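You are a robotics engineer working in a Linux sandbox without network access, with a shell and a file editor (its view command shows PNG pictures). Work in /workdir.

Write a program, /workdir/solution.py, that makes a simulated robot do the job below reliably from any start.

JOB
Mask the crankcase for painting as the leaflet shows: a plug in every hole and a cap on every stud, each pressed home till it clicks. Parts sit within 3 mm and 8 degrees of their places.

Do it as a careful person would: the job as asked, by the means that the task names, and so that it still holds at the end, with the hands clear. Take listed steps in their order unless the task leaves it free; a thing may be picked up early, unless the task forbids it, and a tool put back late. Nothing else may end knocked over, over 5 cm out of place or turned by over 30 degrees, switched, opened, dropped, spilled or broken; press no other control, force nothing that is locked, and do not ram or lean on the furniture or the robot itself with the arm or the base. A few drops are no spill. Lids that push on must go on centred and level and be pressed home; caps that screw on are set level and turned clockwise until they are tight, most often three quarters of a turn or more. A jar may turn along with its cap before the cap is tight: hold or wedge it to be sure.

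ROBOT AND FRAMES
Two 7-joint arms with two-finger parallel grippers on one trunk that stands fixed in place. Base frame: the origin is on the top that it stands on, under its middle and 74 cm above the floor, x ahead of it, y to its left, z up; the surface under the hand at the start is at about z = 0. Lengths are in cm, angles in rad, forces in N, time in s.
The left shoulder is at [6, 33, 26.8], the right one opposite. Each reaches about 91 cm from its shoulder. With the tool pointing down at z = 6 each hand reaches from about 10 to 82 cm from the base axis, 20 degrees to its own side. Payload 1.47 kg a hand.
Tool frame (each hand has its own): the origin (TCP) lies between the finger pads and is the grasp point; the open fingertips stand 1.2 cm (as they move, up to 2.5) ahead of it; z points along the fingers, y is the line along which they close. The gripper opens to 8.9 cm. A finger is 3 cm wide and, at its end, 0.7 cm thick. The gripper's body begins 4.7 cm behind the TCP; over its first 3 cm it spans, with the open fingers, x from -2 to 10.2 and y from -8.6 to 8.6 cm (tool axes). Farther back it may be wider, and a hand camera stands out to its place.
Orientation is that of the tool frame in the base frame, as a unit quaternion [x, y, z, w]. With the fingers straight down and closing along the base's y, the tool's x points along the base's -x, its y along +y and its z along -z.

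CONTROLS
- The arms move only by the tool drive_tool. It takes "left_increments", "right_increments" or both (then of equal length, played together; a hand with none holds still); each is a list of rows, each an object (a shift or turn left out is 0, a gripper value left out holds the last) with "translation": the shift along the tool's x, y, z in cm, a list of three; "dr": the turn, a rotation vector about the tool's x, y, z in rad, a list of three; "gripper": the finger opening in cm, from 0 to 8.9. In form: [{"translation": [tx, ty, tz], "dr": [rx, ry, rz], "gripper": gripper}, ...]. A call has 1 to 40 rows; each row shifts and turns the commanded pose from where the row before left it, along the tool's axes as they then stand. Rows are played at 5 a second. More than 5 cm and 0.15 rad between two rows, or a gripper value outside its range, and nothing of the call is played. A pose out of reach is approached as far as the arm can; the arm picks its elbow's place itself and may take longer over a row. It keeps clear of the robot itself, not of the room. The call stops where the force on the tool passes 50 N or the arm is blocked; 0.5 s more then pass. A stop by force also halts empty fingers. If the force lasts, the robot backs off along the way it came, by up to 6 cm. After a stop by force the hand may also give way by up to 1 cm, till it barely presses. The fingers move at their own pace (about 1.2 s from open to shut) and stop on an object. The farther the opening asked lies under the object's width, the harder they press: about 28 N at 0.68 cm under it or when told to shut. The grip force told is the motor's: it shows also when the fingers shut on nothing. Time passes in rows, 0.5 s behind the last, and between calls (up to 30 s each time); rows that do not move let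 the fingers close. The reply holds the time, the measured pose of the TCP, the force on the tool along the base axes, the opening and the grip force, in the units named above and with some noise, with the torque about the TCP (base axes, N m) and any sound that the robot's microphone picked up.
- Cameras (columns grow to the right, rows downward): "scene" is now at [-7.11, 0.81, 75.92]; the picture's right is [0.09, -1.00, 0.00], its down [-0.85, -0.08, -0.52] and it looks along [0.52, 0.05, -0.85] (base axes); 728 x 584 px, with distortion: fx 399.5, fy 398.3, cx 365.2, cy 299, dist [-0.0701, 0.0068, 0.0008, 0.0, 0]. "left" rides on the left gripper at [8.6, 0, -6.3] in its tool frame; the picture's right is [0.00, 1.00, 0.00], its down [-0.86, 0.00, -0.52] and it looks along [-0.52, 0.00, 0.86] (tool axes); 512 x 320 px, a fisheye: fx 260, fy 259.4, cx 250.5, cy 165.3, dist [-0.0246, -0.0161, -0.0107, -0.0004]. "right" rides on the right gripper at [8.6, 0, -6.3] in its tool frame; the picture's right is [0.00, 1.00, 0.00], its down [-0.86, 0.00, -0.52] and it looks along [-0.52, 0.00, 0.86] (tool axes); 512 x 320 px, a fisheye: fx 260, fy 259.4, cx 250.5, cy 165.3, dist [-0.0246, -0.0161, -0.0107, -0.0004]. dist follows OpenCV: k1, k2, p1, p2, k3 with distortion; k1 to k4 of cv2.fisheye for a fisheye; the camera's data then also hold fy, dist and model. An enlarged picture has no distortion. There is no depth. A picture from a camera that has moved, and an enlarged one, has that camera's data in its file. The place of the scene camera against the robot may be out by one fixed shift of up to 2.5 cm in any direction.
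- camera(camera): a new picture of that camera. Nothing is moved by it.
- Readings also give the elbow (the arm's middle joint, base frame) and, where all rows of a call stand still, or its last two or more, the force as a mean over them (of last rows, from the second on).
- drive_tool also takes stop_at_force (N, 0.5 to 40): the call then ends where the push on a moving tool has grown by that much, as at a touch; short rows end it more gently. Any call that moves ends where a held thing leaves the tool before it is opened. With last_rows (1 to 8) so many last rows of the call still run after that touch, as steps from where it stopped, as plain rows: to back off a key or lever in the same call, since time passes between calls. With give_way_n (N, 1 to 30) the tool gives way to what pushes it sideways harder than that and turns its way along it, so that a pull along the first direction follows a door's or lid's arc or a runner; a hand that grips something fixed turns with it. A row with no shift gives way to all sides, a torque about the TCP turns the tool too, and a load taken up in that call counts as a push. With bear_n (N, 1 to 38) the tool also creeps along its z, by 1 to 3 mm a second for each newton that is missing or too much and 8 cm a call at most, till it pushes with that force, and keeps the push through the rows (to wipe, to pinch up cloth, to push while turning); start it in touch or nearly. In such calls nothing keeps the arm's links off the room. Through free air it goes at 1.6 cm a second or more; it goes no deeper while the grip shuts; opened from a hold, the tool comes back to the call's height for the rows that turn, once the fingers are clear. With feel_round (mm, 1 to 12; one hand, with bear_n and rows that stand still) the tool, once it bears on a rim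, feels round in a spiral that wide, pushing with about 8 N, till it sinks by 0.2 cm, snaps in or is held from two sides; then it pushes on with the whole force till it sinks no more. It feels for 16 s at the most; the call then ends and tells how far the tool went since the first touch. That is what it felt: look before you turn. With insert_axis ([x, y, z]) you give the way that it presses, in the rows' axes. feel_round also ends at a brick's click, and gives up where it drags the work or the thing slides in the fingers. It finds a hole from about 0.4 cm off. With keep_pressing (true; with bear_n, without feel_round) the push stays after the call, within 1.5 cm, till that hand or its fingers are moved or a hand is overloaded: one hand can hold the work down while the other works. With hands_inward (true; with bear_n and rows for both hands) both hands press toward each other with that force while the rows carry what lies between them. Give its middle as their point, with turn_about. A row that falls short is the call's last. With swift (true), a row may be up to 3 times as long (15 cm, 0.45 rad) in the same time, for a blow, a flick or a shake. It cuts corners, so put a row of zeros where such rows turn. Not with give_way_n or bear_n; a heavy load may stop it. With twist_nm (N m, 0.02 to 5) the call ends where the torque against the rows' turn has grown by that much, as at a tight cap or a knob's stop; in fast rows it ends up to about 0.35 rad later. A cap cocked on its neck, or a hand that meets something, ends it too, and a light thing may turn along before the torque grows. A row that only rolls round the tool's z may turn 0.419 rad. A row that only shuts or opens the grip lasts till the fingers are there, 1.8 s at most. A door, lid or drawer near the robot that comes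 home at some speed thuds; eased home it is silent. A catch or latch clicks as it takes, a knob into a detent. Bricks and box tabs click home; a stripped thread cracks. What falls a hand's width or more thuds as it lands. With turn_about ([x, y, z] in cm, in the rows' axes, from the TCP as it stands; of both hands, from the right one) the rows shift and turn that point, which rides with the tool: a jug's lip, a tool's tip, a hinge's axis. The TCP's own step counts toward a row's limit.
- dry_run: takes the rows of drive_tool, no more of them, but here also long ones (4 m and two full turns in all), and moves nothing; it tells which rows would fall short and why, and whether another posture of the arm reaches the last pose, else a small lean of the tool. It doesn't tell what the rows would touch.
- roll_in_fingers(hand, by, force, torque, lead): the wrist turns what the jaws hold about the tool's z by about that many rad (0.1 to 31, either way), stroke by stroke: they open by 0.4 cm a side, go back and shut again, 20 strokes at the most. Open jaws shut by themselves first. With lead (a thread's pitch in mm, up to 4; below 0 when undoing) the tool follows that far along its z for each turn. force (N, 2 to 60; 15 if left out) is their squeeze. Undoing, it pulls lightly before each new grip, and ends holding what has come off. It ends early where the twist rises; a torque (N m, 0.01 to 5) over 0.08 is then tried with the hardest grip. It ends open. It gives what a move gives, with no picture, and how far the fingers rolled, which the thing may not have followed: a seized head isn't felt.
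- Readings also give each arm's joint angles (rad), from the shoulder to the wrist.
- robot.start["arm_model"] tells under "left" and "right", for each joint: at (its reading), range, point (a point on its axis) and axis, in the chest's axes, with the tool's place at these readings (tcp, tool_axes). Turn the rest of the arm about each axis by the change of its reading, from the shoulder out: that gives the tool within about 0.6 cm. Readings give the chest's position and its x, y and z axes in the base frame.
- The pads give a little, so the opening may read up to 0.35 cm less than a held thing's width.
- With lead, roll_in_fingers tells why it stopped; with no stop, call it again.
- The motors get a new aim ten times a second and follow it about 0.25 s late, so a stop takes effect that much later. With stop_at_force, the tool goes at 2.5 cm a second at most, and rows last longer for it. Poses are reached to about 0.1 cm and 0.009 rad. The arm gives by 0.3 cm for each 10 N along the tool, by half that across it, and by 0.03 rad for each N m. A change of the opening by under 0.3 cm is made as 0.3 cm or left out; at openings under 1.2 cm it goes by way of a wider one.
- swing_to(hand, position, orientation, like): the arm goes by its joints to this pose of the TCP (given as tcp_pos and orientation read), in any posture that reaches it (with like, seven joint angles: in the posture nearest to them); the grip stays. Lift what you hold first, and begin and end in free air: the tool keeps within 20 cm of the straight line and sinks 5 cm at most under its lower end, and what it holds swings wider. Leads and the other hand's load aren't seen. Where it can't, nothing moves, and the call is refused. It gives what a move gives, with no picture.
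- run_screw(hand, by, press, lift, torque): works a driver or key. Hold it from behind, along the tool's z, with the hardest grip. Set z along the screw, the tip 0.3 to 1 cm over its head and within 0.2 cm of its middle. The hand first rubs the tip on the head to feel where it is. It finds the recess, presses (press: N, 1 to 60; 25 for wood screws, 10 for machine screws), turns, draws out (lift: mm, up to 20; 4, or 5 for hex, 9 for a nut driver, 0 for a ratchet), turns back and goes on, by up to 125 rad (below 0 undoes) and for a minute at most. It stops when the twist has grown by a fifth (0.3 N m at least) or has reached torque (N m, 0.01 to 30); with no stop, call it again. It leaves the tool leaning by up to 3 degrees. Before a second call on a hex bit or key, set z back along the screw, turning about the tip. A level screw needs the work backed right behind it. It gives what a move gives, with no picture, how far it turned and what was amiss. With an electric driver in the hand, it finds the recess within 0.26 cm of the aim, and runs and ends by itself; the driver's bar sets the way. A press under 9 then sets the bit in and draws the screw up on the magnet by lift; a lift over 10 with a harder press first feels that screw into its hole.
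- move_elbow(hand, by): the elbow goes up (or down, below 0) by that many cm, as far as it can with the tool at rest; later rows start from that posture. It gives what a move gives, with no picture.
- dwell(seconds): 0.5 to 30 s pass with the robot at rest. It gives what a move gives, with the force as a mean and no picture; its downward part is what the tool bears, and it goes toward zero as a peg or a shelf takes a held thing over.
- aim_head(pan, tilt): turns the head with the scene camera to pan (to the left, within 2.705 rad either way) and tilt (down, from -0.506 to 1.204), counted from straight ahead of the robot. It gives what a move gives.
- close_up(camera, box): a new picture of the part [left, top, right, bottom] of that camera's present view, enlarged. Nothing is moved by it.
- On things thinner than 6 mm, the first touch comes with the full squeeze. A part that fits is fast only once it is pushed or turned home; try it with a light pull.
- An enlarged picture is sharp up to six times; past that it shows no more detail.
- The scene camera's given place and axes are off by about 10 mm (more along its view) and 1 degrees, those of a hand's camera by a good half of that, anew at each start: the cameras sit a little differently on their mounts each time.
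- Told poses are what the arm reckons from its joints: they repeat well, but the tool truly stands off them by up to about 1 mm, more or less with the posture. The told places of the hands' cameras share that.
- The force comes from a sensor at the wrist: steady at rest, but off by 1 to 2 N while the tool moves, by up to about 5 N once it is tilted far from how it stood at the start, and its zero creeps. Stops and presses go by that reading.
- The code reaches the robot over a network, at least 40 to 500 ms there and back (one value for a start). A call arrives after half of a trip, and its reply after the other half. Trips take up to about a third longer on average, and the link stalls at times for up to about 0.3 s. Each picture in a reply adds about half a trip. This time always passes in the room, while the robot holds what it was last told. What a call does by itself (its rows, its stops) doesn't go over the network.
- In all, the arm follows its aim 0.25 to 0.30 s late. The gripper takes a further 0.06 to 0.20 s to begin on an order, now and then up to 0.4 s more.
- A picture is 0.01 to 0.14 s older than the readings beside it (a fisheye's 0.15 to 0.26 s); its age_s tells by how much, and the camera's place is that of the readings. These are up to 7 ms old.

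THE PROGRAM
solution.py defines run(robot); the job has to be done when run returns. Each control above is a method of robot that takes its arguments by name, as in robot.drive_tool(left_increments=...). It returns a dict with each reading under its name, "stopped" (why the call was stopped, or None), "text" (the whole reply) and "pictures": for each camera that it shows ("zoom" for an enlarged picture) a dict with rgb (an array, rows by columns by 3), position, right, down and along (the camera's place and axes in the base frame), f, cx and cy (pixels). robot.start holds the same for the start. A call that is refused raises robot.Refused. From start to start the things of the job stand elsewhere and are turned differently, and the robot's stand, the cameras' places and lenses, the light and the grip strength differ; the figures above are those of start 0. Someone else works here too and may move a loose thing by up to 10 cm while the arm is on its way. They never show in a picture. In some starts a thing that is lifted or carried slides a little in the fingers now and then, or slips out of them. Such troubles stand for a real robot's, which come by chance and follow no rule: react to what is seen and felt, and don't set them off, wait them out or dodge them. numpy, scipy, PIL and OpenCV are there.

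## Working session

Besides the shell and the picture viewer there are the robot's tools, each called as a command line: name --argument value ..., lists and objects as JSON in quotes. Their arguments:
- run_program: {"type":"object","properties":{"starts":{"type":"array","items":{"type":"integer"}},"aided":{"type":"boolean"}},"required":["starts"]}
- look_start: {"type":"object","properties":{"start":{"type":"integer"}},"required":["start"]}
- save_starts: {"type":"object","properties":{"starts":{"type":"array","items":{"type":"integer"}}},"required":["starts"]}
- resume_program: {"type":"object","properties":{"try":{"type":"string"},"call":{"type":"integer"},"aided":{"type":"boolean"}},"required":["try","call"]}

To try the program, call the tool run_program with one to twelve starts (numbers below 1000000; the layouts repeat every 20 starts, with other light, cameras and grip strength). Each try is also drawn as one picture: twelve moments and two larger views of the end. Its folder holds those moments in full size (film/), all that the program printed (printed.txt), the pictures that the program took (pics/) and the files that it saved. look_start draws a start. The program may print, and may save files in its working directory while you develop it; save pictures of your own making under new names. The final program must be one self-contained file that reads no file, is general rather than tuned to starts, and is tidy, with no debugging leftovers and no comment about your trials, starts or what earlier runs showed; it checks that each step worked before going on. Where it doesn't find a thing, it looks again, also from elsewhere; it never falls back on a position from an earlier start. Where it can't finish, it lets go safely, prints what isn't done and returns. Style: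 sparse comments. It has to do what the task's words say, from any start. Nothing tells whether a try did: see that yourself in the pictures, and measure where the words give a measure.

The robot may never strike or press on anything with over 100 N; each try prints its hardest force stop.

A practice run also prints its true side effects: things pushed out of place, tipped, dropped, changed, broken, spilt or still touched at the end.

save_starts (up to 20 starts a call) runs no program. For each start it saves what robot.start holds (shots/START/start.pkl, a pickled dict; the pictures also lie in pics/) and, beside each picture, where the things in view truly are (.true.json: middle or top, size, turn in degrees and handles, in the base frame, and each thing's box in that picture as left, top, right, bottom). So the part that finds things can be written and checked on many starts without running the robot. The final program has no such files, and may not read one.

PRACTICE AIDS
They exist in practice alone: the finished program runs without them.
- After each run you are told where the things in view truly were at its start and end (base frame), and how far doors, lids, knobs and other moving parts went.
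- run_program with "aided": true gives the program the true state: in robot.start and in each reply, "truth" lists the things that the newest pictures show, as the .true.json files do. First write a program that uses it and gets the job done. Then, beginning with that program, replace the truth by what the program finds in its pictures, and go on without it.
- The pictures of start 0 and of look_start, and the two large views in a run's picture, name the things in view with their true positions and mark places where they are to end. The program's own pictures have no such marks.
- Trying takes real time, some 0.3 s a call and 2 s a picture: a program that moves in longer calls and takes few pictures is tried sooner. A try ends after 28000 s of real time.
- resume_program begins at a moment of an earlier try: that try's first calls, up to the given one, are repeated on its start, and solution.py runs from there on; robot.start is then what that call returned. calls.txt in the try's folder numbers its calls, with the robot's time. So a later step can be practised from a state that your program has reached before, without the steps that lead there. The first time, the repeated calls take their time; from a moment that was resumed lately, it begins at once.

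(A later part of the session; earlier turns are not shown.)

```bash
cd /workdir/src; cat d_things.py e_vision.py f_grasp.py
```

```text
class Kind:
    """A sort of part. Its frame has z from the top to the end that goes in; pieces are (z, radius) profiles."""

    def __init__(self, name, pieces, colour, seats, seat_height):
        self.name, self.pieces, self.colour = name, [np.array(p, float) for p in pieces], colour
        self.seats, self.seat_height = np.array(seats, float), seat_height
        self.length = pieces[-1][-1][0]
        self.radius = max(p[:, 1].max() for p in self.pieces)
        self.grip_length, self.grip_radius = self.pieces[0].max(0)
        self.middle = Z * self.length / 2
        self.lying = np.pi / 2 + np.arctan((self.radius - self.grip_radius) / 1.5)
        # The tilts at which it may be set down, with their costs: a flanged plug falls back on its foot.
        self.rests = [(0, 0), (0.45, 0.8), (0.85, 2), (self.lying, 6)] if len(pieces) > 2 else [(self.lying, 0)]
        angles = np.linspace(0, 2 * np.pi, 48, endpoint=False)
        self.rings = [np.array([(r * np.cos(a), r * np.sin(a), z) for z, r in p for a in angles]) for p in pieces]
        self.surface = np.vstack(self.rings)[::3]

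    def solids(self, T):
        return [cylinder(T, p[:, 1].max(), p[0, 0], p[-1, 0]) for p in self.pieces]

    def resting(self, point, tilt, towards):
        """The pose with the middle over the point and the lowest edge at its height."""
        T = frame(point, -Z, towards) @ pose(turn=Y * tilt) @ pose(-self.middle)
        return raised(T, point[2] - apply(T, self.surface)[:, 2].min())


def flanged(flange, foot):
    return [[(0, 0.65), (0.1, 0.75), (1.6, 0.75)], [(1.6, flange), (1.9, flange)],
            [(1.9, foot), (2.53, foot), (2.8, foot - 0.12)]]


# A colour is a test on log(red / green) and log(green / blue); seats are in the crankcase's frame, from its widest bore.
SMALL = Kind('small plug', [[(0, 0.6), (0.1, 0.7), (1.6, 0.7)], [(1.6, 0.39), (2.25, 0.39), (2.5, 0.28)]],
             lambda a, b: (a > 0.55) & (b < 0.5 * a),
             [(7.7, 0), (6.5, -12.2), (2.95, -17.99), (-2.95, -17.99), (-6.5, -12.2), (-7.7, 0), (-3.85, 6.67),
              (3.85, 6.67)], 6.4)
MEDIUM = Kind('medium plug', flanged(1.2, 0.85), lambda a, b: (a < -0.3) & (b > 0.1), [(2.6, -14), (-3.8, -8.6)], 6.7)
LARGE = Kind('large plug', flanged(1.7, 1.38), lambda a, b: (a + b < -0.42) & (b < -0.2), [(2.2, -8.6), (-2.2, -13.8)], 6.7)
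WIDE = Kind('wide plug', flanged(2.3, 1.95), lambda a, b: (a > 0.42) & (b > 0.5) & (b > 0.6 * a) & (a + b > 1.15), [(0, 0)], 6.7)
CAP = Kind('stud cap', [[(0, 0.61), (0.15, 0.75), (2.45, 0.75), (2.5, 0.71)]],
           lambda a, b: (a > -0.1) & (a < 0.42) & (b > 0.62) & (b > 0.25 + 1.6 * a),
           [(3.65, 2.55), (3.65, -2.55), (-3.65, 2.55), (-3.65, -2.55)], 7.3)
KINDS = (SMALL, MEDIUM, LARGE, WIDE, CAP)
# Each hole as (x, y, radius, outer radius of its boss).
HOLES = np.array([(*seat, *radii) for kind, radii in zip(KINDS, ((0.44, 0.93), (0.9, 1.35), (1.43, 1.86), (2, 2.46)))
                  for seat in kind.seats])
CASE_FLOOR = 3.7
RACK_TOP = 2.1
RACK_HOLES = grid((-6, -2, 2, 6), (-2, 2), [0.42], [1.0])
STUD_TOP = 6.8


def case_outline(x, y):
    return np.hypot(x, y - np.clip(y, -12.2, 0)) - np.interp(y, (-12.2, 0), (6.5, 7.7))


def case_solids(T):
    solids = [Solid(T, lambda x, y: case_outline(x, y) - 0.1, 0, CASE_FLOOR),
              Solid(T, lambda x, y: np.abs(case_outline(x, y) + 0.2) - 0.35, 0, BOSS_TOP - 0.35),
              box(T, (-7, -0.15, 0), (7, 0.15, CASE_FLOOR + 0.35)), box(T, (-0.15, -5.5, 0), (0.15, 7, CASE_FLOOR + 0.35))]
    solids += [cylinder(T @ pose((x, y, 0)), outer, 0, BOSS_TOP, inner) for x, y, inner, outer in HOLES]
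    return solids + [cylinder(T @ pose((x, y, 0)), radius, 0, top)
                     for x, y in CAP.seats for radius, top in ((0.85, BOSS_TOP), (0.4, STUD_TOP))]


class Part:
    """A part as it was seen; error tells how well it fitted, and is None for a mere patch of its colour."""

    def __init__(self, kind, T, error=None):
        self.kind, self.T, self.error = kind, T, error

    @property
    def middle(self):
        return apply(self.T, self.kind.middle)

    @property
    def tilt(self):
        return angle_between(self.T[:3, 2], -Z)

    @property
    def reversed(self):
        return self.T @ pose(2 * self.kind.middle, X * np.pi)

    def solids(self):
        if self.error is None:
            return [cylinder(pose(self.middle), self.kind.radius + 0.8, -5, 1.8)]
        return self.kind.solids(self.T)


def sample(image, pixels):
    return map_coordinates(image, [pixels[..., 1], pixels[..., 0]], order=1, mode='nearest')


def nudged(T, change):
    return T @ pose(change[:3], change[3:])


class View:
    """An undistorted picture; mount is the camera's true pose in its told one."""

    def __init__(self, picture, mount):
        self.rgb = picture['rgb'].astype(np.float32)
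        self.told = frame(picture['position'], picture['along'], picture['right'])
        self.T = self.told @ mount
        self.f, self.centre = picture['f'], np.array([picture['cx'], picture['cy']])
        self.grey = cv2.GaussianBlur(self.rgb.mean(2), (0, 0), 0.8)
        logs = np.log(cv2.GaussianBlur(self.rgb, (0, 0), 0.9) + 4)
        self.ratios = logs[..., 0] - logs[..., 1], logs[..., 1] - logs[..., 2]
        self.fields = {}

    def project(self, points, T=None):
        T = self.T if T is None else T
        local = (points - T[:3, 3]) @ T[:3, :3]
        return local[..., :2] / np.maximum(local[..., 2:], 0.1) * self.f + self.centre

    def scale(self, point):
        """Pixels to the cm at that point."""
        return self.f / max((point - self.T[:3, 3]) @ self.T[:3, 2], 0.1)

    def shows(self, pixels, border=2):
        return ((pixels > border) & (pixels < np.array(self.grey.shape[::-1]) - 1 - border)).all(-1)

    def mask(self, kind):
        """Where the kind's colour is, with the paler pixels that no edge parts from it."""
        a, b = self.ratios
        sure = cv2.erode(kind.colour(a, b).astype(np.uint8), np.ones((3, 3)), iterations=2)
        maybe = cv2.dilate((kind.colour(a, b) | kind.colour(1.4 * a, 1.4 * b)).astype(np.uint8), np.ones((3, 3)))
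        marks = np.where(sure, 2, (maybe == 0) | (signed_distance(sure) > 60)).astype(np.int32)
        hues = np.dstack([80 * a + 110, 80 * b + 110, 15 * np.log(self.grey + 4)]).clip(0, 255).astype(np.uint8)
        marks = cv2.watershed(cv2.copyMakeBorder(hues, 1, 1, 1, 1, cv2.BORDER_REPLICATE), np.pad(marks, 1))
        return (marks[1:-1, 1:-1] == 2).astype(np.uint8)

    def field(self, kind):
        """Each pixel's distance from the edge of the kind's colour, below zero inside."""
        if kind not in self.fields:
            mask = self.mask(kind)
            blobs = [c for c in cv2.findContours(mask, cv2.RETR_EXTERNAL, cv2.CHAIN_APPROX_NONE)[0] if len(c) > 12]
            mask = cv2.drawContours(mask * 0, blobs, -1, 1, cv2.FILLED)
            field = signed_distance(mask)
            if blobs:
                # The true edge lies where the colour is half way between that inside and that outside.
                inner, outer = (cv2.GaussianBlur(self.rgb * zone[..., None], (0, 0), 2.5)
                                / (cv2.GaussianBlur(zone.astype(np.float32), (0, 0), 2.5)[..., None] + 1e-6)
                                for zone in ((field < -2.5) & (field > -5), (field > 1.5) & (field < 4)))
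                share = ((self.rgb - outer) * (inner - outer)).sum(2) / (((inner - outer) ** 2).sum(2) + 1e-3)
                band = (field > -2.5) & (field < 1.5)
                field = signed_distance(cv2.medianBlur(np.where(band, share > 0.5, mask).astype(np.uint8), 3))
            self.fields[kind] = cv2.GaussianBlur(field, (0, 0), 0.8)
        return self.fields[kind]


def close_up(robot, name, lens, camera, mount, point, size):
    x, y, z = apply(inverse(camera @ mount), np.asarray(point, float))
    off = np.arctan2(np.hypot(x, y), z) if lens.get('model') == 'fisheye' else np.hypot(x, y) / max(z, 1)
    middle = unit([x, y]) * off * (1 + lens['dist'][0] * off ** 2) * lens['f'] + (lens['cx'], lens['cy'])
    whole = np.array(lens['rgb'].shape[1::-1])
    half = np.clip(lens['f'] * size / 2 / np.linalg.norm([x, y, z]), 45, whole[1] / 2 - 1)
    middle = np.clip(middle, half, whole - half)
    corners = np.r_[middle - half, middle + half].round().astype(int).tolist()
    return View(robot.close_up(camera=name, box=corners)['pictures']['zoom'], mount)


def signed_distance(mask):
    inner, outer = (cv2.distanceTransform(m, cv2.DIST_L2, 5).clip(0, 500) for m in (mask, 1 - mask))
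    return outer - inner + mask - 0.5


def mosaic(views, images, T, xs, ys):
    """The images, one for each view, drawn on the plane z = 0 of T, rows along its x; NaN where it isn't seen."""
    points = apply(T, grid(xs, ys, [0]))
    whole = np.full(len(points), np.nan, np.float32)
    for view, image in zip(views, images):
        pixels = view.project(points)
        shown = view.shows(pixels)
        whole[shown] = sample(image, pixels[shown])
    return whole.reshape(len(xs), len(ys))


def find_holes(views, holes, height, middle, half, step, yaws, hidden=None):
    """The pose, within half of the middle, at which a pattern of dark holes fits best, and how well."""
    count = int((np.hypot(holes[:, 0], holes[:, 1]) + holes[:, 3]).max() / step) + 1
    span = np.arange(-count, count + 1) * step
    xs, ys = (np.arange(m - h + span[0], m + h + span[-1], step) for m, h in zip(middle, half))
    flat = mosaic(views, [v.rgb[..., 1] for v in views], pose(Z * height), xs, ys)
    if hidden:
        flat[hidden(xs, ys)] = np.nan
    flat = np.log(cv2.GaussianBlur(np.nan_to_num(flat, nan=views[0].grey.mean()), (0, 0), 1) + 30)
    best = None, -np.inf
    for yaw in yaws:
        pattern = np.zeros((len(span), len(span)), np.float32)
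        for (x, y), (inner, outer) in zip(holes[:, :2] @ pose(turn=Z * yaw)[:2, :2].T, holes[:, 2:]):
            distance = np.hypot(span[:, None] - x, span - y)
            for zone, weight in ((distance < inner, -1), ((distance > inner) & (distance < outer), 1)):
                pattern[zone] = weight / zone.sum() / len(holes)
        score = cv2.matchTemplate(flat, pattern, cv2.TM_CCORR)
        i, j = np.unravel_index(score.argmax(), score.shape)
        if score[i, j] > best[1]:
            best = pose((xs[i + count], ys[j + count], 0), Z * yaw), score[i, j]
    return best


def hole_edges(view, camera, case, reach):
    """Points of the holes' edges in the case's frame, with the pixel found for each and the way across the edge."""
    rows = grid(np.arange(len(HOLES)), np.linspace(0, 2 * np.pi, 28, endpoint=False))
    hole, outward = HOLES[rows[:, 0].astype(int)], np.c_[np.cos(rows[:, 1]), np.sin(rows[:, 1]), 0 * rows[:, 1]]
    points = np.c_[hole[:, :2], np.full(len(hole), BOSS_TOP - 0.03)] + hole[:, 2:3] * outward
    pixels = view.project(apply(case, points[:, None] + outward[:, None] * np.linspace(-reach, reach, 31)[:, None]), camera)
    slope = np.gradient(gaussian_filter(sample(view.grey, pixels), (0, 1)), axis=1)
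    best = slope.argmax(1)
    found = pixels[np.arange(len(best)), best]
    along = view.project(apply(case, points + 0.05 * np.cross(Z, outward)), camera) - pixels[:, 15]
    good = (best > 0) & (best < 30) & view.shows(found, 6) & (slope.max(1) > 0.4 * np.median(slope.max(1)))
    return points[good], found[good], unit(along[good, ::-1] * (1, -1))


def fit_case(views, case, mount, case_play, mount_play, reaches=(0.3, 0.2, 0.12, 0.08)):
    """Fits the crankcase's pose and the camera's mount to the holes' edges; the plays tell how free each is."""
    play = np.r_[case_play, mount_play]
    x = np.zeros(12)
    for reach in reaches:
        edges = [hole_edges(v, v.told @ nudged(mount, x[6:] * play[6:]), nudged(case, x[:6] * play[:6]), reach)
                 for v in views]

        def misses(x):
            C, M = nudged(case, x[:6] * play[:6]), nudged(mount, x[6:] * play[6:])
            return np.concatenate([((v.project(apply(C, points), v.told @ M) - found) * across).sum(1) / v.scale(C[:3, 3])
                                   for v, (points, found, across) in zip(views, edges)] + [x * 0.03]) / 0.03

        fit = least_squares(misses, x, loss='soft_l1', max_nfev=12)
        x = fit.x
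    return nudged(case, x[:6] * play[:6]), nudged(mount, x[6:] * play[6:]), np.median(np.abs(fit.fun)) * 0.03


def calibrate(views, case):
    """The crankcase's pose and the camera's mount from views of many sides, and how well they fit."""
    seen = []
    for view in views:
        T, _, height = max(((*find_holes([view], HOLES, z, case[:2, 3], (4.5, 4.5), 0.15, [rotvec(case)[2]]), z)
                            for z in BOSS_TOP + np.arange(-2.4, 2.5, 0.4)), key=lambda hit: hit[1])
        seen.append(T[:3, 3] + Z * (height - BOSS_TOP))
    A = np.vstack([np.c_[X, Y, -v.told[:3, :3]] for v in views])
    x = least_squares(lambda x: A @ x - np.ravel(seen), np.r_[case[:2, 3], 0, 0, 0], loss='soft_l1', f_scale=0.1).x
    return fit_case(views, pose((*x[:2], 0), rotvec(case)), pose(x[2:]), (1, 1, 0, 0, 0, 0.05), [0.5] * 3 + [0.01] * 3)


def outline(kind, T, view):
    """Points of the part, in its own frame, that lie on its silhouette."""
    hulls, points = [], []
    for ring in kind.rings:
        pixels = view.project(apply(T, ring)).astype(np.float32)
        order = cv2.convexHull(pixels, returnPoints=False)[:, 0]
        loop = np.r_[order, order[0]]
        length = np.r_[0, np.cumsum(np.linalg.norm(np.diff(pixels[loop], axis=0), axis=1))]
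        at = np.arange(0, length[-1], 0.07 * view.scale(T[:3, 3]))
        hulls.append(pixels[order])
        points.append(np.stack([np.interp(at, length, c) for c in ring[loop].T], 1))
    return np.array([p for i, piece in enumerate(points) for p, pixel in zip(piece, view.project(apply(T, piece)))
                     if all(cv2.pointPolygonTest(hull, tuple(pixel), False) < 0 for j, hull in enumerate(hulls) if j != i)])


def fit_part(kind, T, views, play=np.ones(6), axes=np.eye(4), rounds=(0.3, 0.1, 0.04, 0.03)):
    """Fits the part's silhouettes to its colour. Play: how far it may shift along, and turn about, the axes."""
    pivot, x = frame(apply(T, kind.middle), axes[:3, 2], axes[:3, 0]), np.zeros(6)
    local = inverse(pivot) @ T

    def placed(x):
        return nudged(pivot, x * play) @ local

    def misses(x):
        T = placed(x)
        return np.concatenate([sample(v.field(kind), v.project(apply(T, p))) / v.scale(T[:3, 3])
                               for v, p in zip(views, outlines)])

    for tolerance in rounds:
        outlines = [outline(kind, placed(x), v) for v in views]
        outlines = [p[v.shows(v.project(apply(placed(x), p)))] for v, p in zip(views, outlines)]
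        for _ in range(3):
            miss = misses(x)
            J = np.stack([(misses(x + 0.004 * e) - miss) / 0.004 for e in np.eye(6)], 1)
            weight = 1 / (1 + (miss / tolerance) ** 2)
            x -= np.linalg.solve(J.T * weight @ J + 0.01 * np.eye(6), J.T * weight @ miss + 0.01 * x).clip(-0.3, 0.3)
    miss = misses(x)
    return Part(kind, placed(x), np.abs(miss).clip(0, 0.12).mean() if len(miss) > 30 else 1)


def end_on(part, eyes):
    """From -1 where the eye looks at the part's top to 1 where it looks at the other end."""
    return unit(eyes - part.middle) @ part.T[:3, 2]


def right_way_round(cap, view):
    """The cap, turned end for end if the end in view is hollow where it should be closed, or the reverse."""
    mouth = end_on(cap, view.T[:3, 3]) > 0
    circle = np.array([heading(a) for a in np.arange(24) * np.pi / 12])
    inner, rim = (np.median(sample(view.grey, view.project(apply(cap.T, r * circle + Z * CAP.length * mouth))))
                  for r in (0.2, 0.57))
    return cap if (inner < 0.82 * rim) == mouth else Part(CAP, cap.reversed, cap.error)


def best_pose(kind, point, views, gap):
    """The pose, of all ways to stand or lie near the point, that fits the views best."""
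    axes = [Z, -Z] + [heading(a) * np.cos(rise) + Z * np.sin(rise)
                      for rise in (-0.7, 0, 0.7) for a in np.arange(0, 6.28, 0.785 if rise else 0.393)]
    guesses = []
    for axis in axes:
        T = frame(point - axis * (kind.length - kind.grip_length / 2 - 0.65), axis, (0.3, 0.7, 0.2))
        guesses.append(fit_part(kind, T, views, rounds=(0.3,)))
    fits = [fit_part(kind, g.T, views) for g in sorted(guesses, key=lambda g: g.error)[:4]]
    best = min(fits, key=lambda p: p.error)
    fits.append(fit_part(kind, best.reversed, views))
    return min(fits, key=lambda p: p.error + 0.02 * np.clip(abs(gap(p)) - 0.15, 0, 1))


def parts_near(views, point, reach, known, gap):
    """The parts that all the views show within reach of the point, but for the known ones."""
    span = np.arange(-reach, reach, 0.2)
    cells = grid(point[0] + span, point[1] + span, np.arange(0.5, 7.5, 0.25))
    pixels = [v.project(cells) for v in views]
    seen = np.all([v.shows(p) for v, p in zip(views, pixels)], 0)
    cells, pixels = cells[seen], [p[seen] for p in pixels]
    parts = []
    for kind in KINDS if len(cells) else ():
        depth = np.array([-sample(v.field(kind), p) / v.scale(point) for v, p in zip(views, pixels)])
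        inside = depth.min(0) > 0.3
        spots, depth = cells[inside], depth.min(0)[inside] + 0.3 * depth.mean(0)[inside]
        taken = [p for p in known if p.kind is kind]
        while len(spots):
            if not taken:
                seed = spots[depth > depth.max() - 0.05]
                seed = seed[np.linalg.norm(seed - spots[depth.argmax()], axis=1) < 1.3].mean(0)
                part = best_pose(kind, seed, views, gap)
                parts.append(part)
                depth[np.linalg.norm(spots - seed, axis=1) < 1.4] = 0
            else:
                part = taken.pop()
            covered = np.zeros(len(spots), bool)
            for view in views:
                hull = cv2.convexHull(view.project(apply(part.T, kind.surface)).astype(np.float32))
                covered |= [cv2.pointPolygonTest(hull, tuple(p), False) > 0 for p in view.project(spots)]
            keep = ~covered & (depth > 0)
            spots, depth = spots[keep], depth[keep]
    return parts


def leaning(tools):
    """The cost of these poses of the tool for not pointing straight down."""
    tilt, askew = np.arccos(np.clip(-tools[:, 2, 2], -1, 1)), np.abs(tools[:, 2, 1])
    return np.where((tilt < 1.07) & (askew < 0.65), 0.8 * tilt ** 2 + 2.5 * askew, np.inf)


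class Grasps:
    """The ways to hold a kind of part: its pose in the tool frame, the width held and a cost for a poor hold."""

    def __init__(self, kind):
        angles = np.radians(np.r_[-180:-60:15, -60:60:7.5, 60:180:15])
        rows = []
        for number, piece in enumerate(kind.pieces if kind is not SMALL else kind.pieces[:1]):
            (low, _), (high, radius) = piece.min(0), piece.max(0)
            tip = fingertip(2 * radius)
            axis = np.linspace(low + 0.1, high, 30)[:, None] * Z
            spots = (0.35, 0.75, 1.25)[:2 + (kind is CAP)] if number == 0 else [(low + high) / 2]
            holds = [pose((x, 0, tip - depth), Y * angle) @ pose(-Z * at)
                     for angle, x, depth, at in grid(angles, (-1.2, -0.9, -0.5, 0, 0.5, 0.9, 1.2), (0.25, 0.4, 0.55, 0.8), spots)]
            # A lying part is taken with a corner of the pads, which reaches below its axis.
            holds += [pose((-PAD, 0, tip), Y * angle) @ pose((depth, 0, -at))
                      for angle, depth, at in grid(np.radians([30, 37.5, 45, 52.5]), radius - np.array([0.16, 0.28]),
                                                   np.arange(0.25, high - 0.5, 0.15)) if number == 0]
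            for G in holds:
                line = apply(G, axis)
                inside = np.minimum(PAD - np.abs(line[:, 0]), tip - line[:, 2])
                contact = (inside > 0.05).mean() * (high - low - 0.1)
                cost = 1.5 * max(1.2 - contact, 0) + 4 * max(0.5 - inside.max(), 0) + 0.1 * abs(line[15, 0]) + 2 * (number > 0)
                rows.append((G, 2 * radius, cost, number == 0 and G[2, 2] > 0.6))
        for turn, x, depth in grid((-np.pi / 2, np.pi / 2), (-1.2, -0.7, 0, 0.7, 1.2), (0.3, 0.5)):
            G = pose((x, 0, fingertip(kind.length) - depth), X * turn) @ pose(-kind.middle)
            rows.append((G, kind.length, 2.5 + 0.3 * abs(x) - depth, False))
        G, width, cost, seats = (np.array(column) for column in zip(*rows))

        # The fingers must miss the part's wider pieces, and the boss or the board that it is brought to.
        gap, boss, rest = np.zeros(len(G)), np.zeros(len(G)), np.full(len(G), np.inf)
        under = kind.seat_height - BOSS_TOP
        for w in np.unique(width):
            same, hand = width == w, hand_balls(w + 0.1, True)
            points = apply(inverse(G[same]), hand[:, :3])
            wider = [s for s, p in zip(kind.solids(np.eye(4)), kind.pieces) if p[:, 1].max() > w / 2 + 0.01]
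            gap[same] = clearance(wider if w != kind.length else [], points, hand[:, 3])
            boss[same] = clearance([cylinder(np.eye(4), 1, under, 9), cylinder(np.eye(4), 50, under + 1.5, 9)], points, hand[:, 3])
            for tilt, extra in kind.rests:
                for roll in np.arange(4) * np.pi / 2:
                    T = kind.resting(np.zeros(3), tilt, X) @ pose(turn=Z * roll)
                    free = (apply(T, points)[..., 2] - hand[:, 3]).min(1) > 0.1
                    rest[same] = np.minimum(rest[same], np.where(free, extra + leaning(T @ inverse(G[same])), np.inf))
        keep = gap > 0.05
        self.G, self.width, self.cost = G[keep], width[keep], (cost + 3 * np.maximum(0.25 - gap, 0))[keep]
        self.to_seat, self.to_rest = np.where(seats & (boss > 0.12), 0, np.inf)[keep], rest[keep]


class Option:
    """A way for a hand to be at a part: the grasp, the tool's pose there and the posture above it."""

    def __init__(self, cost, grasp, G, width, opening, place, tool, q):
        self.cost, self.grasp, self.G, self.width, self.opening = cost, grasp, G, width, opening
        self.place, self.tool, self.q = place, tool, q


def backed_off(tools, distance):
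    """The poses moved as nearly upwards as keeps the part between the fingers."""
    y = tools[..., :3, 1]
    moved = tools.copy()
    moved[..., :3, 3] += distance * unit(Z - y * y[..., 2:])
    return moved


def hand_gap(solids, tools, width):
    hand = hand_balls(width, True)
    return clearance(solids, apply(tools, hand[:, :3]), hand[:, 3], 0.6)


def options(hand, G, widths, costs, places, place_costs, solids, travel=0.12, count=36):
    """Ways, the best first, to have a part at one of the places in one of the grasps G."""
    rolls = np.array([pose(turn=Z * a) for a in np.arange(24) * np.pi / 12])
    place, roll, grasp = grid(range(len(places)), range(len(rolls)), range(len(G))).T
    tools = (places[:, None, None] @ rolls[:, None] @ inverse(G)).reshape(-1, 4, 4)
    cost = costs[grasp] + place_costs[place] + leaning(tools)
    live = np.flatnonzero(np.isfinite(cost))
    for width in np.unique(widths) if len(live) else ():
        same = live[widths[grasp[live]] == width]
        corners = grid((-1.55, 1.55), (-width / 2 - 0.7, width / 2 + 0.7), [fingertip(width)])
        if len(same):
            cost[same[clearance(solids, apply(tools[same], corners), np.zeros(4), 0.2) < 0.09]] = np.inf
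    live = live[np.argsort(cost[live])][:np.isfinite(cost[live]).sum()]

    opening, best = np.zeros(len(tools)), {}
    for chunk in np.split(live, np.arange(400, len(live), 400))[:25]:
        for width in np.unique(widths[grasp[chunk]]):
            same = chunk[widths[grasp[chunk]] == width]
            for way in (0, 0.6, 1.5):
                if len(same):
                    same = same[hand_gap(solids, backed_off(tools[same], way), width + 0.5 * (way > 0)) > 0.09]
            if not len(same):
                continue
            wide = np.array([np.minimum(hand_gap(solids, raised(tools[same], 0.35), width + extra) - 0.35,
                                        4 * (hand_gap(solids, tools[same], width + extra) - 0.08)) for extra in (1.2, 0.8, 0.5)])
            losses = 6 * np.maximum(-wide, 0) + np.array([0, 0.3, 0.9])[:, None]
            opening[same], cost[same] = width + np.array([1.2, 0.8, 0.5])[losses.argmin(0)], cost[same] + losses.min(0)
            for i in same[wide.max(0) > -0.28]:
                key = place[i], *(tools[i, :3, :3] * 20).round().ravel()
                best[key] = min(best.get(key, i), i, key=lambda i: cost[i])
        if len(best) >= count:
            break
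    chosen = np.array(sorted(best.values(), key=lambda i: cost[i]), int)

    found = []
    for batch in np.split(chosen, np.arange(count, len(chosen), count))[:4] if len(chosen) else ():
        hovers = raised(backed_off(tools[batch], 2), 2.5)
        q, index = hand.postures(hovers)
        if len(q):
            low, valid = hand.solve(tools[batch[index]], q)
            gaps = np.minimum(hand.room(q, hand_balls(3)), hand.room(low, BODY_BALLS) + 0.5)
            total = (cost[batch[index]] + hand.strain(q, travel) / 2 + hand.strain(low, travel) / 2
                     + 0.6 * np.maximum(2.5 - gaps, 0) + np.abs(low - q).max(1))
            for i in np.flatnonzero(valid & (gaps > 1.1) & (np.abs(low - q).max(1) < 0.7)):
                n = batch[index[i]]
                found.append(Option(total[i], grasp[n], G[grasp[n]], widths[grasp[n]], opening[n], place[n], tools[n], q[i]))
        if len(found) > 8:
            break
    return sorted(found, key=lambda o: o.cost)
```

```bash
cd /workdir/src; cat g_station.py h_cell.py
```

```text
def find_board(views, case):
    """The wooden board under the crankcase: its pose, with x away from the robot, and its half sizes."""
    step = 0.15
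    xs, ys = np.arange(6, case[0, 3] + 35, step), np.arange(-65, 55, step) + case[1, 3]
    warmth = mosaic(views, [v.ratios[0] + v.ratios[1] for v in views], pose(Z * BOARD_TOP), xs, ys)
    away = case_outline(*apply(inverse(case), grid(xs, ys, [0])).T[:2]).reshape(warmth.shape)
    wood, metal = np.nanmedian(warmth[(away > 3) & (away < 7)]), np.nanmedian(warmth[away < -1])
    mask = ((warmth > 0.55 * wood + 0.45 * metal) & (warmth < wood + 0.45) | (away < 3)).astype(np.uint8)
    mask = cv2.morphologyEx(mask, cv2.MORPH_OPEN, cv2.getStructuringElement(cv2.MORPH_ELLIPSE, (21, 21)))
    contour = max(cv2.findContours(mask, cv2.RETR_EXTERNAL, cv2.CHAIN_APPROX_NONE)[0], key=cv2.contourArea)[:, 0]
    edge = np.c_[xs[contour[:, 1]], ys[contour[:, 0]], np.zeros(len(contour))]
    yaw = (np.radians(cv2.minAreaRect(edge[:, :2].astype(np.float32))[2]) + np.pi / 4) % (np.pi / 2) - np.pi / 4
    local = apply(pose(turn=-Z * yaw), edge)[:, :2]
    low, high = (np.array([np.median(c[np.abs(c - end(c)) < 0.6]) for c in local.T]) for end in (np.min, np.max))
    return pose(turn=Z * yaw) @ pose((*(low + high) / 2, 0)), (high - low + step) / 2


def find_rack(views, case, board, half):
    def over_case(x, y):
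        return case_outline(*apply(inverse(case), grid(x, y, [0])).T[:2]).reshape(len(x), len(y)) < 2.5

    T, score = find_holes(views, RACK_HOLES, RACK_TOP, board[:2, 3], half, 0.2, np.arange(0, np.pi, 0.06), over_case)
    T, score = find_holes(views, RACK_HOLES, RACK_TOP, T[:2, 3], (1, 1), 0.08, rotvec(T)[2] + np.arange(-4, 5) * 0.01)
    return [box(T, (-8.15, -4.15, 0), (8.15, 4.15, RACK_TOP))] if score > 0.15 else []


def find_leaflet(views, board, half):
    """The leaflet, which leans back behind the board."""
    greys = [v.grey for v in views]
    xs, ys = half[0] + np.arange(0.5, 9, 0.1), np.arange(-half[1] - 8, half[1] + 8, 0.15)
    rise = np.gradient(gaussian_filter(np.nanmean(np.log(mosaic(views, greys, board, xs, ys) + 10), 1), 1.5))
    foot = xs[np.argmax(rise > 0.6 * rise.max())]
    T = board @ pose((foot - 0.2, 0, 0), Y * -np.pi / 3)
    flat = np.log(mosaic(views, greys, T, np.arange(1, 7, 0.2), ys) + 10)
    lines = np.nan_to_num(np.median(np.abs(np.gradient(flat, axis=1)), 0))
    sides = ys[lines > 0.3 * lines.max()]
    face = np.array([(1.5, sides.min(), 0), (31, sides.min(), 0), (31, sides.max(), 0), (1.5, sides.max(), 0)])
    return box(T, (0, sides.min() - 0.3, -8), (31, sides.max() + 0.3, 0)), apply(T, face)


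TABLE = box(np.eye(4), (-50, -200, -20), (200, 200, 0))
COLUMN = [box(np.eye(4), (-12, -5, 0), (9, 5, 30)), box(np.eye(4), (-14, -6, 0), (4, 6, 85))]
PARKED = (-0.15, -1, 0, 2, 0, 2)


def walls(far, right=-47, left=47):
    """The bounds that the arms keep within."""
    return [box(np.eye(4), low, high) for low, high in (((far, -200, 0), (300, 200, 200)),
            ((-100, -300, 0), (200, min(right, -47), 200)), ((-100, max(left, 47), 0), (200, 300, 200)))]


def count_near(points, point, reach):
    return sum(np.linalg.norm(point - p, axis=-1) < reach for p in points)


class Cell:
    """The robot with what it knows of its surroundings."""

    def __init__(self, robot):
        self.robot, self.state = robot, robot.start
        self.snaps = 0
        self.rng = np.random.default_rng(2)
        self.floors, self.bounds = [TABLE], walls(62) + [box(np.eye(4), (20, -200, 0), (200, 200, 20))]
        self.loose, self.seated, self.blanks = [], [], []
        self.lens, self.mount = robot.start['pictures']['scene'], np.eye(4)
        self.right, self.left = self.hands = Hand(self, 'right'), Hand(self, 'left')
        self.case = self.board = self.half = self.leaflet = None

    def note(self, reply):
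        self.state = reply
        self.snaps += any('heard' in line and ('snap' in line or 'click' in line) for line in reply['text'].split('\n'))

    def other(self, hand):
        return self.left if hand is self.right else self.right

    def solids(self):
        return self.floors + self.bounds + COLUMN + [s for part in self.loose + self.seated for s in part.solids()]

    def park(self, hand):
        if np.abs(hand.q[:6] - PARKED).max() > 0.3:
            hand.travel(np.r_[PARKED, np.clip(hand.q[6], -2.6, 2.6)])

    def overview(self, point, size):
        camera = frame(self.lens['position'], self.lens['along'], self.lens['right'])
        return close_up(self.robot, 'scene', self.lens, camera, self.mount, point, size)

    def overviews(self):
        for hand in self.hands:
            self.park(hand)
        return [self.overview(self.case[:3, 3] + (3, y, 0), 50) for y in (-38, -5, 28)]

    def set_up(self):
        for hand in self.hands:
            hand.grip(5)
            self.park(hand)
        self.case = self.find_case()
        x, y = self.case[:2, 3]
        self.bounds = walls(x + 31, y - 60, y + 50) + [box(np.eye(4), (x + 17, -200, 0), (200, 200, 32)),
                                                       box(np.eye(4), (x - 22, -200, 0), (200, 200, 8))]
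        self.calibrate_hand(self.right)
        self.case = self.right.case
        self.calibrate_scene()
        views = self.overviews()
        self.board, self.half = find_board(views, self.case)
        self.floors = [TABLE, box(self.board, (*-self.half, 0), (*self.half, BOARD_TOP)), *case_solids(self.case),
                       *find_rack(views, self.case, self.board, self.half)]
        stand, self.leaflet = find_leaflet(views, self.board, self.half)
        x, y = self.board[:2, 3]
        self.bounds = walls(x + self.half[0] + 18, y - self.half[1] - 22, y + self.half[1] + 22) + [stand]
        self.loose = self.patches(views)
        self.calibrate_hand(self.left)

    def find_case(self):
        for pan, tilt in ((None, None), (0, 1), (0.4, 0.9), (-0.4, 0.9), (0, 0.7)):
            if pan is not None:
                self.note(self.robot.aim_head(pan=pan, tilt=tilt))
                self.lens = self.robot.camera(camera='scene')['pictures']['scene']
            middle = np.array([36, 40 * (pan or 0), 0])
            T, score = find_holes([self.overview(middle, 100)], HOLES, BOSS_TOP, middle[:2], (25, 45), 0.2,
                                  np.arange(-45, 45) * 0.07)
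            if score > 0.22:
                return T
        raise Trouble('the crankcase is not to be seen')

    def calibrate_hand(self, hand):
        """Looks at the crankcase from all sides, to learn its place and how the hand's camera sits."""
        self.park(self.other(hand))
        sides = (3.1, 0), (3.1, 0.4), (1.6, 0), (0, -0.3), (-1.6, 0), (-1.6, 0.4), (-2.4, -0.4)
        for turn in (0, 0.5, -0.5):
            views = []
            for n, (yaw, lean) in enumerate(sides):
                point = apply(self.case, np.array([0, -12 * (n % 2), BOSS_TOP]))
                try:
                    hand.reach([hand.sighting(point, distance, yaw + turn + extra, lean=lean)
                                for distance in (17, 21) for extra in (0, 0.4, -0.4)], [0, 0.3, 0.3, 0.5, 0.8, 0.8])
                except Trouble:
                    continue
                views.append(hand.look(point, 20))
            if len(views) >= 5:
                hand.case, hand.mount, error = calibrate(views, self.case)
                if error < 0.05:
                    return self.park(hand)
        raise Trouble('the crankcase could not be measured')

    def calibrate_scene(self):
        view = self.overview(apply(self.case, np.array([0, -6, 4])), 26)
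        T, _, height = max(((*find_holes([view], HOLES, z, self.case[:2, 3], (6, 6), 0.15, [rotvec(self.case)[2]]), z)
                            for z in BOSS_TOP + np.arange(-5, 5.1, 0.5)), key=lambda hit: hit[1])
        mount = inverse(view.told) @ pose(self.case[:3, 3] - T[:3, 3] - Z * (height - BOSS_TOP)) @ view.told
        self.mount = fit_case([view], self.case, mount, np.zeros(6), [1] * 3 + [0.017] * 3)[1]

    def patches(self, views):
        """The loose parts, roughly, from the patches of their colours."""
        found = []
        for view in views:
            free = np.ones(view.grey.shape, np.uint8)
            for points in [self.leaflet] + [apply(p.T, p.kind.surface) for p in self.seated]:
                if (apply(inverse(view.T), points)[:, 2] > 1).all():
                    hull = cv2.convexHull(view.project(points).round().astype(np.int32))
                    cv2.fillConvexPoly(free, hull, 0)
                    cv2.polylines(free, [hull], True, 0, int(0.7 * view.scale(points[0])) + 1)
            for kind in KINDS:
                mask = cv2.morphologyEx(kind.colour(*view.ratios) * free, cv2.MORPH_OPEN, np.ones((3, 3)))
                _, _, stats, middles = cv2.connectedComponentsWithStats(mask)
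                for area, middle in zip(stats[1:, 4], middles[1:]):
                    point = self.ground(view, middle)
                    share = area / view.scale(point) ** 2 / (kind.radius * kind.length)
                    if 0.3 < share < 7 and view.shows(middle) and -5 < point[0] < 80 and abs(point[1]) < 75:
                        found.append((share, Part(kind, pose(point - kind.middle))))
        parts = []
        for _, part in sorted(found, key=lambda item: -item[0]):
            if (all(p.kind is not part.kind or np.linalg.norm(p.middle - part.middle) > 1.5 for p in parts)
                    and count_near(self.blanks, part.middle, 1) < 3):
                parts.append(part)
        return parts

    def ground(self, view, pixel):
        """Where the ray through the pixel comes as near to a floor as a part's middle is."""
        ray = view.T[:3, :3] @ np.r_[(pixel - view.centre) / view.f, 1]
        points = view.T[:3, 3] + ray * ((np.arange(7, 0.5, -0.1) - view.T[2, 3]) / min(ray[2], -0.01))[:, None]
        return points[np.argmax(clearance(self.floors, points[:, None] - 0.9 * Z, np.zeros(1)) < 0.05)]

    def survey(self, kind):
        """Looks for the loose parts; where none of this kind shows, also farther off and with the hands."""
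        self.loose = self.patches(self.overviews())
        if any(p.kind is kind for p in self.loose):
            return
        self.search(kind)

    def search(self, kind):
        def adopt(views):
            new = [p for p in self.patches(views) if p.kind is kind
                   and all(np.linalg.norm(p.middle - q.middle) > 2 for q in self.loose if q.kind is kind)]
            self.loose += new
            return new

        if adopt([self.overview(np.array([x, y, 0]), 55) for x in (10, 55) for y in (-55, -18, 18, 55)]):
            return
        for y, x in grid((-1, 0.35, -0.35, 1), (0.9, 0, -0.9)) * self.half[::-1]:
            point = apply(self.board, np.array([x, y, 2]))
            hand = self.left if point[1] > 8 else self.right
            self.park(self.other(hand))
            try:
                hand.reach([hand.sighting(point, 27, yaw, ahead) for yaw in np.arange(8) * np.pi / 4 for ahead in (0.3, 0.5)],
                           self.rng.uniform(0, 1, 16))
            except Trouble:
                continue
            if adopt([hand.look(point, 34)]):
                return
        raise Trouble(f'no {kind.name} is to be seen')

    def gap(self, part):
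        """How far the part's lowest edge is above the nearest floor that it could rest on."""
        x, y, _ = part.middle
        levels = np.array([s.z1 for s in self.floors if s.distance(np.array([x, y, s.z1])) < part.kind.radius + 1])
        gaps = apply(part.T, part.kind.surface)[:, 2].min() - levels
        return gaps[np.abs(gaps).argmin()]

    def rested(self, part, views):
        """The part fitted again as standing or lying on a floor, or None if it doesn't."""
        kind = part.kind
        tilt = min((0, kind.lying, np.pi), key=lambda t: abs(t - part.tilt))
        towards = unit(part.T[:3, 2] * (1, 1, 0) + 1e-6 * X)
        T = kind.resting(part.middle, tilt, towards)
        T[:3, 3] += part.middle - apply(T, kind.middle)
        gap = self.gap(Part(kind, T))
        if abs(tilt - part.tilt) > 0.25 or abs(gap) > 0.35:
            return None
        rested = fit_part(kind, raised(T, -gap), views, (1, 1, 0, 0, 0, 1))
        return rested if rested.error < part.error + 0.015 else None

    def choose_view(self, hand, point, size, poses, costs):
        """Looks at the point from the best of these poses, and not past something that hides it."""
        eyes = (poses @ hand.seat)[:, :3, 3]
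        sights = point + unit(eyes - point)[:, None] * np.arange(1.5, 9, 0.5)[:, None]
        hidden = 3 * np.maximum(1 - clearance(self.floors + self.bounds, sights, np.zeros(15)), 0)
        hand.reach(poses, costs(eyes) + hidden + self.rng.uniform(0, 0.3, len(poses)))
        return hand.look(point, size)

    def inspect(self, hand, kind, point):
        """Looks at the point from two sides; gives the part of that kind which lies there."""
        self.park(self.other(hand))
        rays = (0.3, -0.42), (0.3, 0), (0.3, 0.42), (0.05, 0.2), (0.05, -0.2), (0.55, 0)
        poses = np.array([hand.sighting(point, 17, yaw, *ray) for yaw in np.arange(8) * np.pi / 4 for ray in rays])
        views = []

        def alike(eyes):
            return sum(5 * np.maximum(0.7 - angle_between(eyes - point, v.T[:3, 3] - point), 0) for v in views)

        for _ in range(2):
            views.append(self.choose_view(hand, point, 13, poses, alike))
        parts = parts_near(views, point, 5, self.seated, self.gap)
        if all(p.kind is not kind for p in parts):
            self.blanks.append(point)
        parts = [self.rested(p, views) or p for p in parts if p.error < 0.07]
        self.loose = parts + [p for p in self.loose if np.linalg.norm((p.middle - point)[:2]) > 2
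                              and all(q.kind is not p.kind or np.linalg.norm(q.middle - p.middle) > 2 for q in parts)]
        parts = [p for p in parts if p.kind is kind and p.error < 0.045]
        if not parts:
            raise Trouble('it is not where it seemed to be')
        part = min(parts, key=lambda p: np.linalg.norm(p.middle - point))
        if kind is CAP:
            part.T = self.find_mouth(hand, part, views)
        return part

    def find_mouth(self, hand, cap, views):
        """The cap's pose with its mouth the right way round, from a look at one of its ends."""
        view = max(views, key=lambda v: abs(end_on(cap, v.T[:3, 3])))
        if abs(end_on(cap, view.T[:3, 3])) < 0.6:
            yaws = np.arctan2(cap.T[1, 2], cap.T[0, 2]) + np.array([0, 0.4, -0.4, 3.14, 2.74, 3.54])
            poses = np.array([hand.sighting(cap.middle, 16, yaw, 0.55, lean=lean) for yaw in yaws for lean in (0, -0.25)])
            view = self.choose_view(hand, cap.middle, 6, poses, lambda eyes: -4 * np.abs(end_on(cap, eyes)))
        seen = fit_part(CAP, cap.T, [view], (1, 1, 0, 0, 0, 1))
        if seen.error > 0.045:
            raise Trouble('its end is not to be seen')
        return cap.T if right_way_round(seen, view) is seen else cap.reversed
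```

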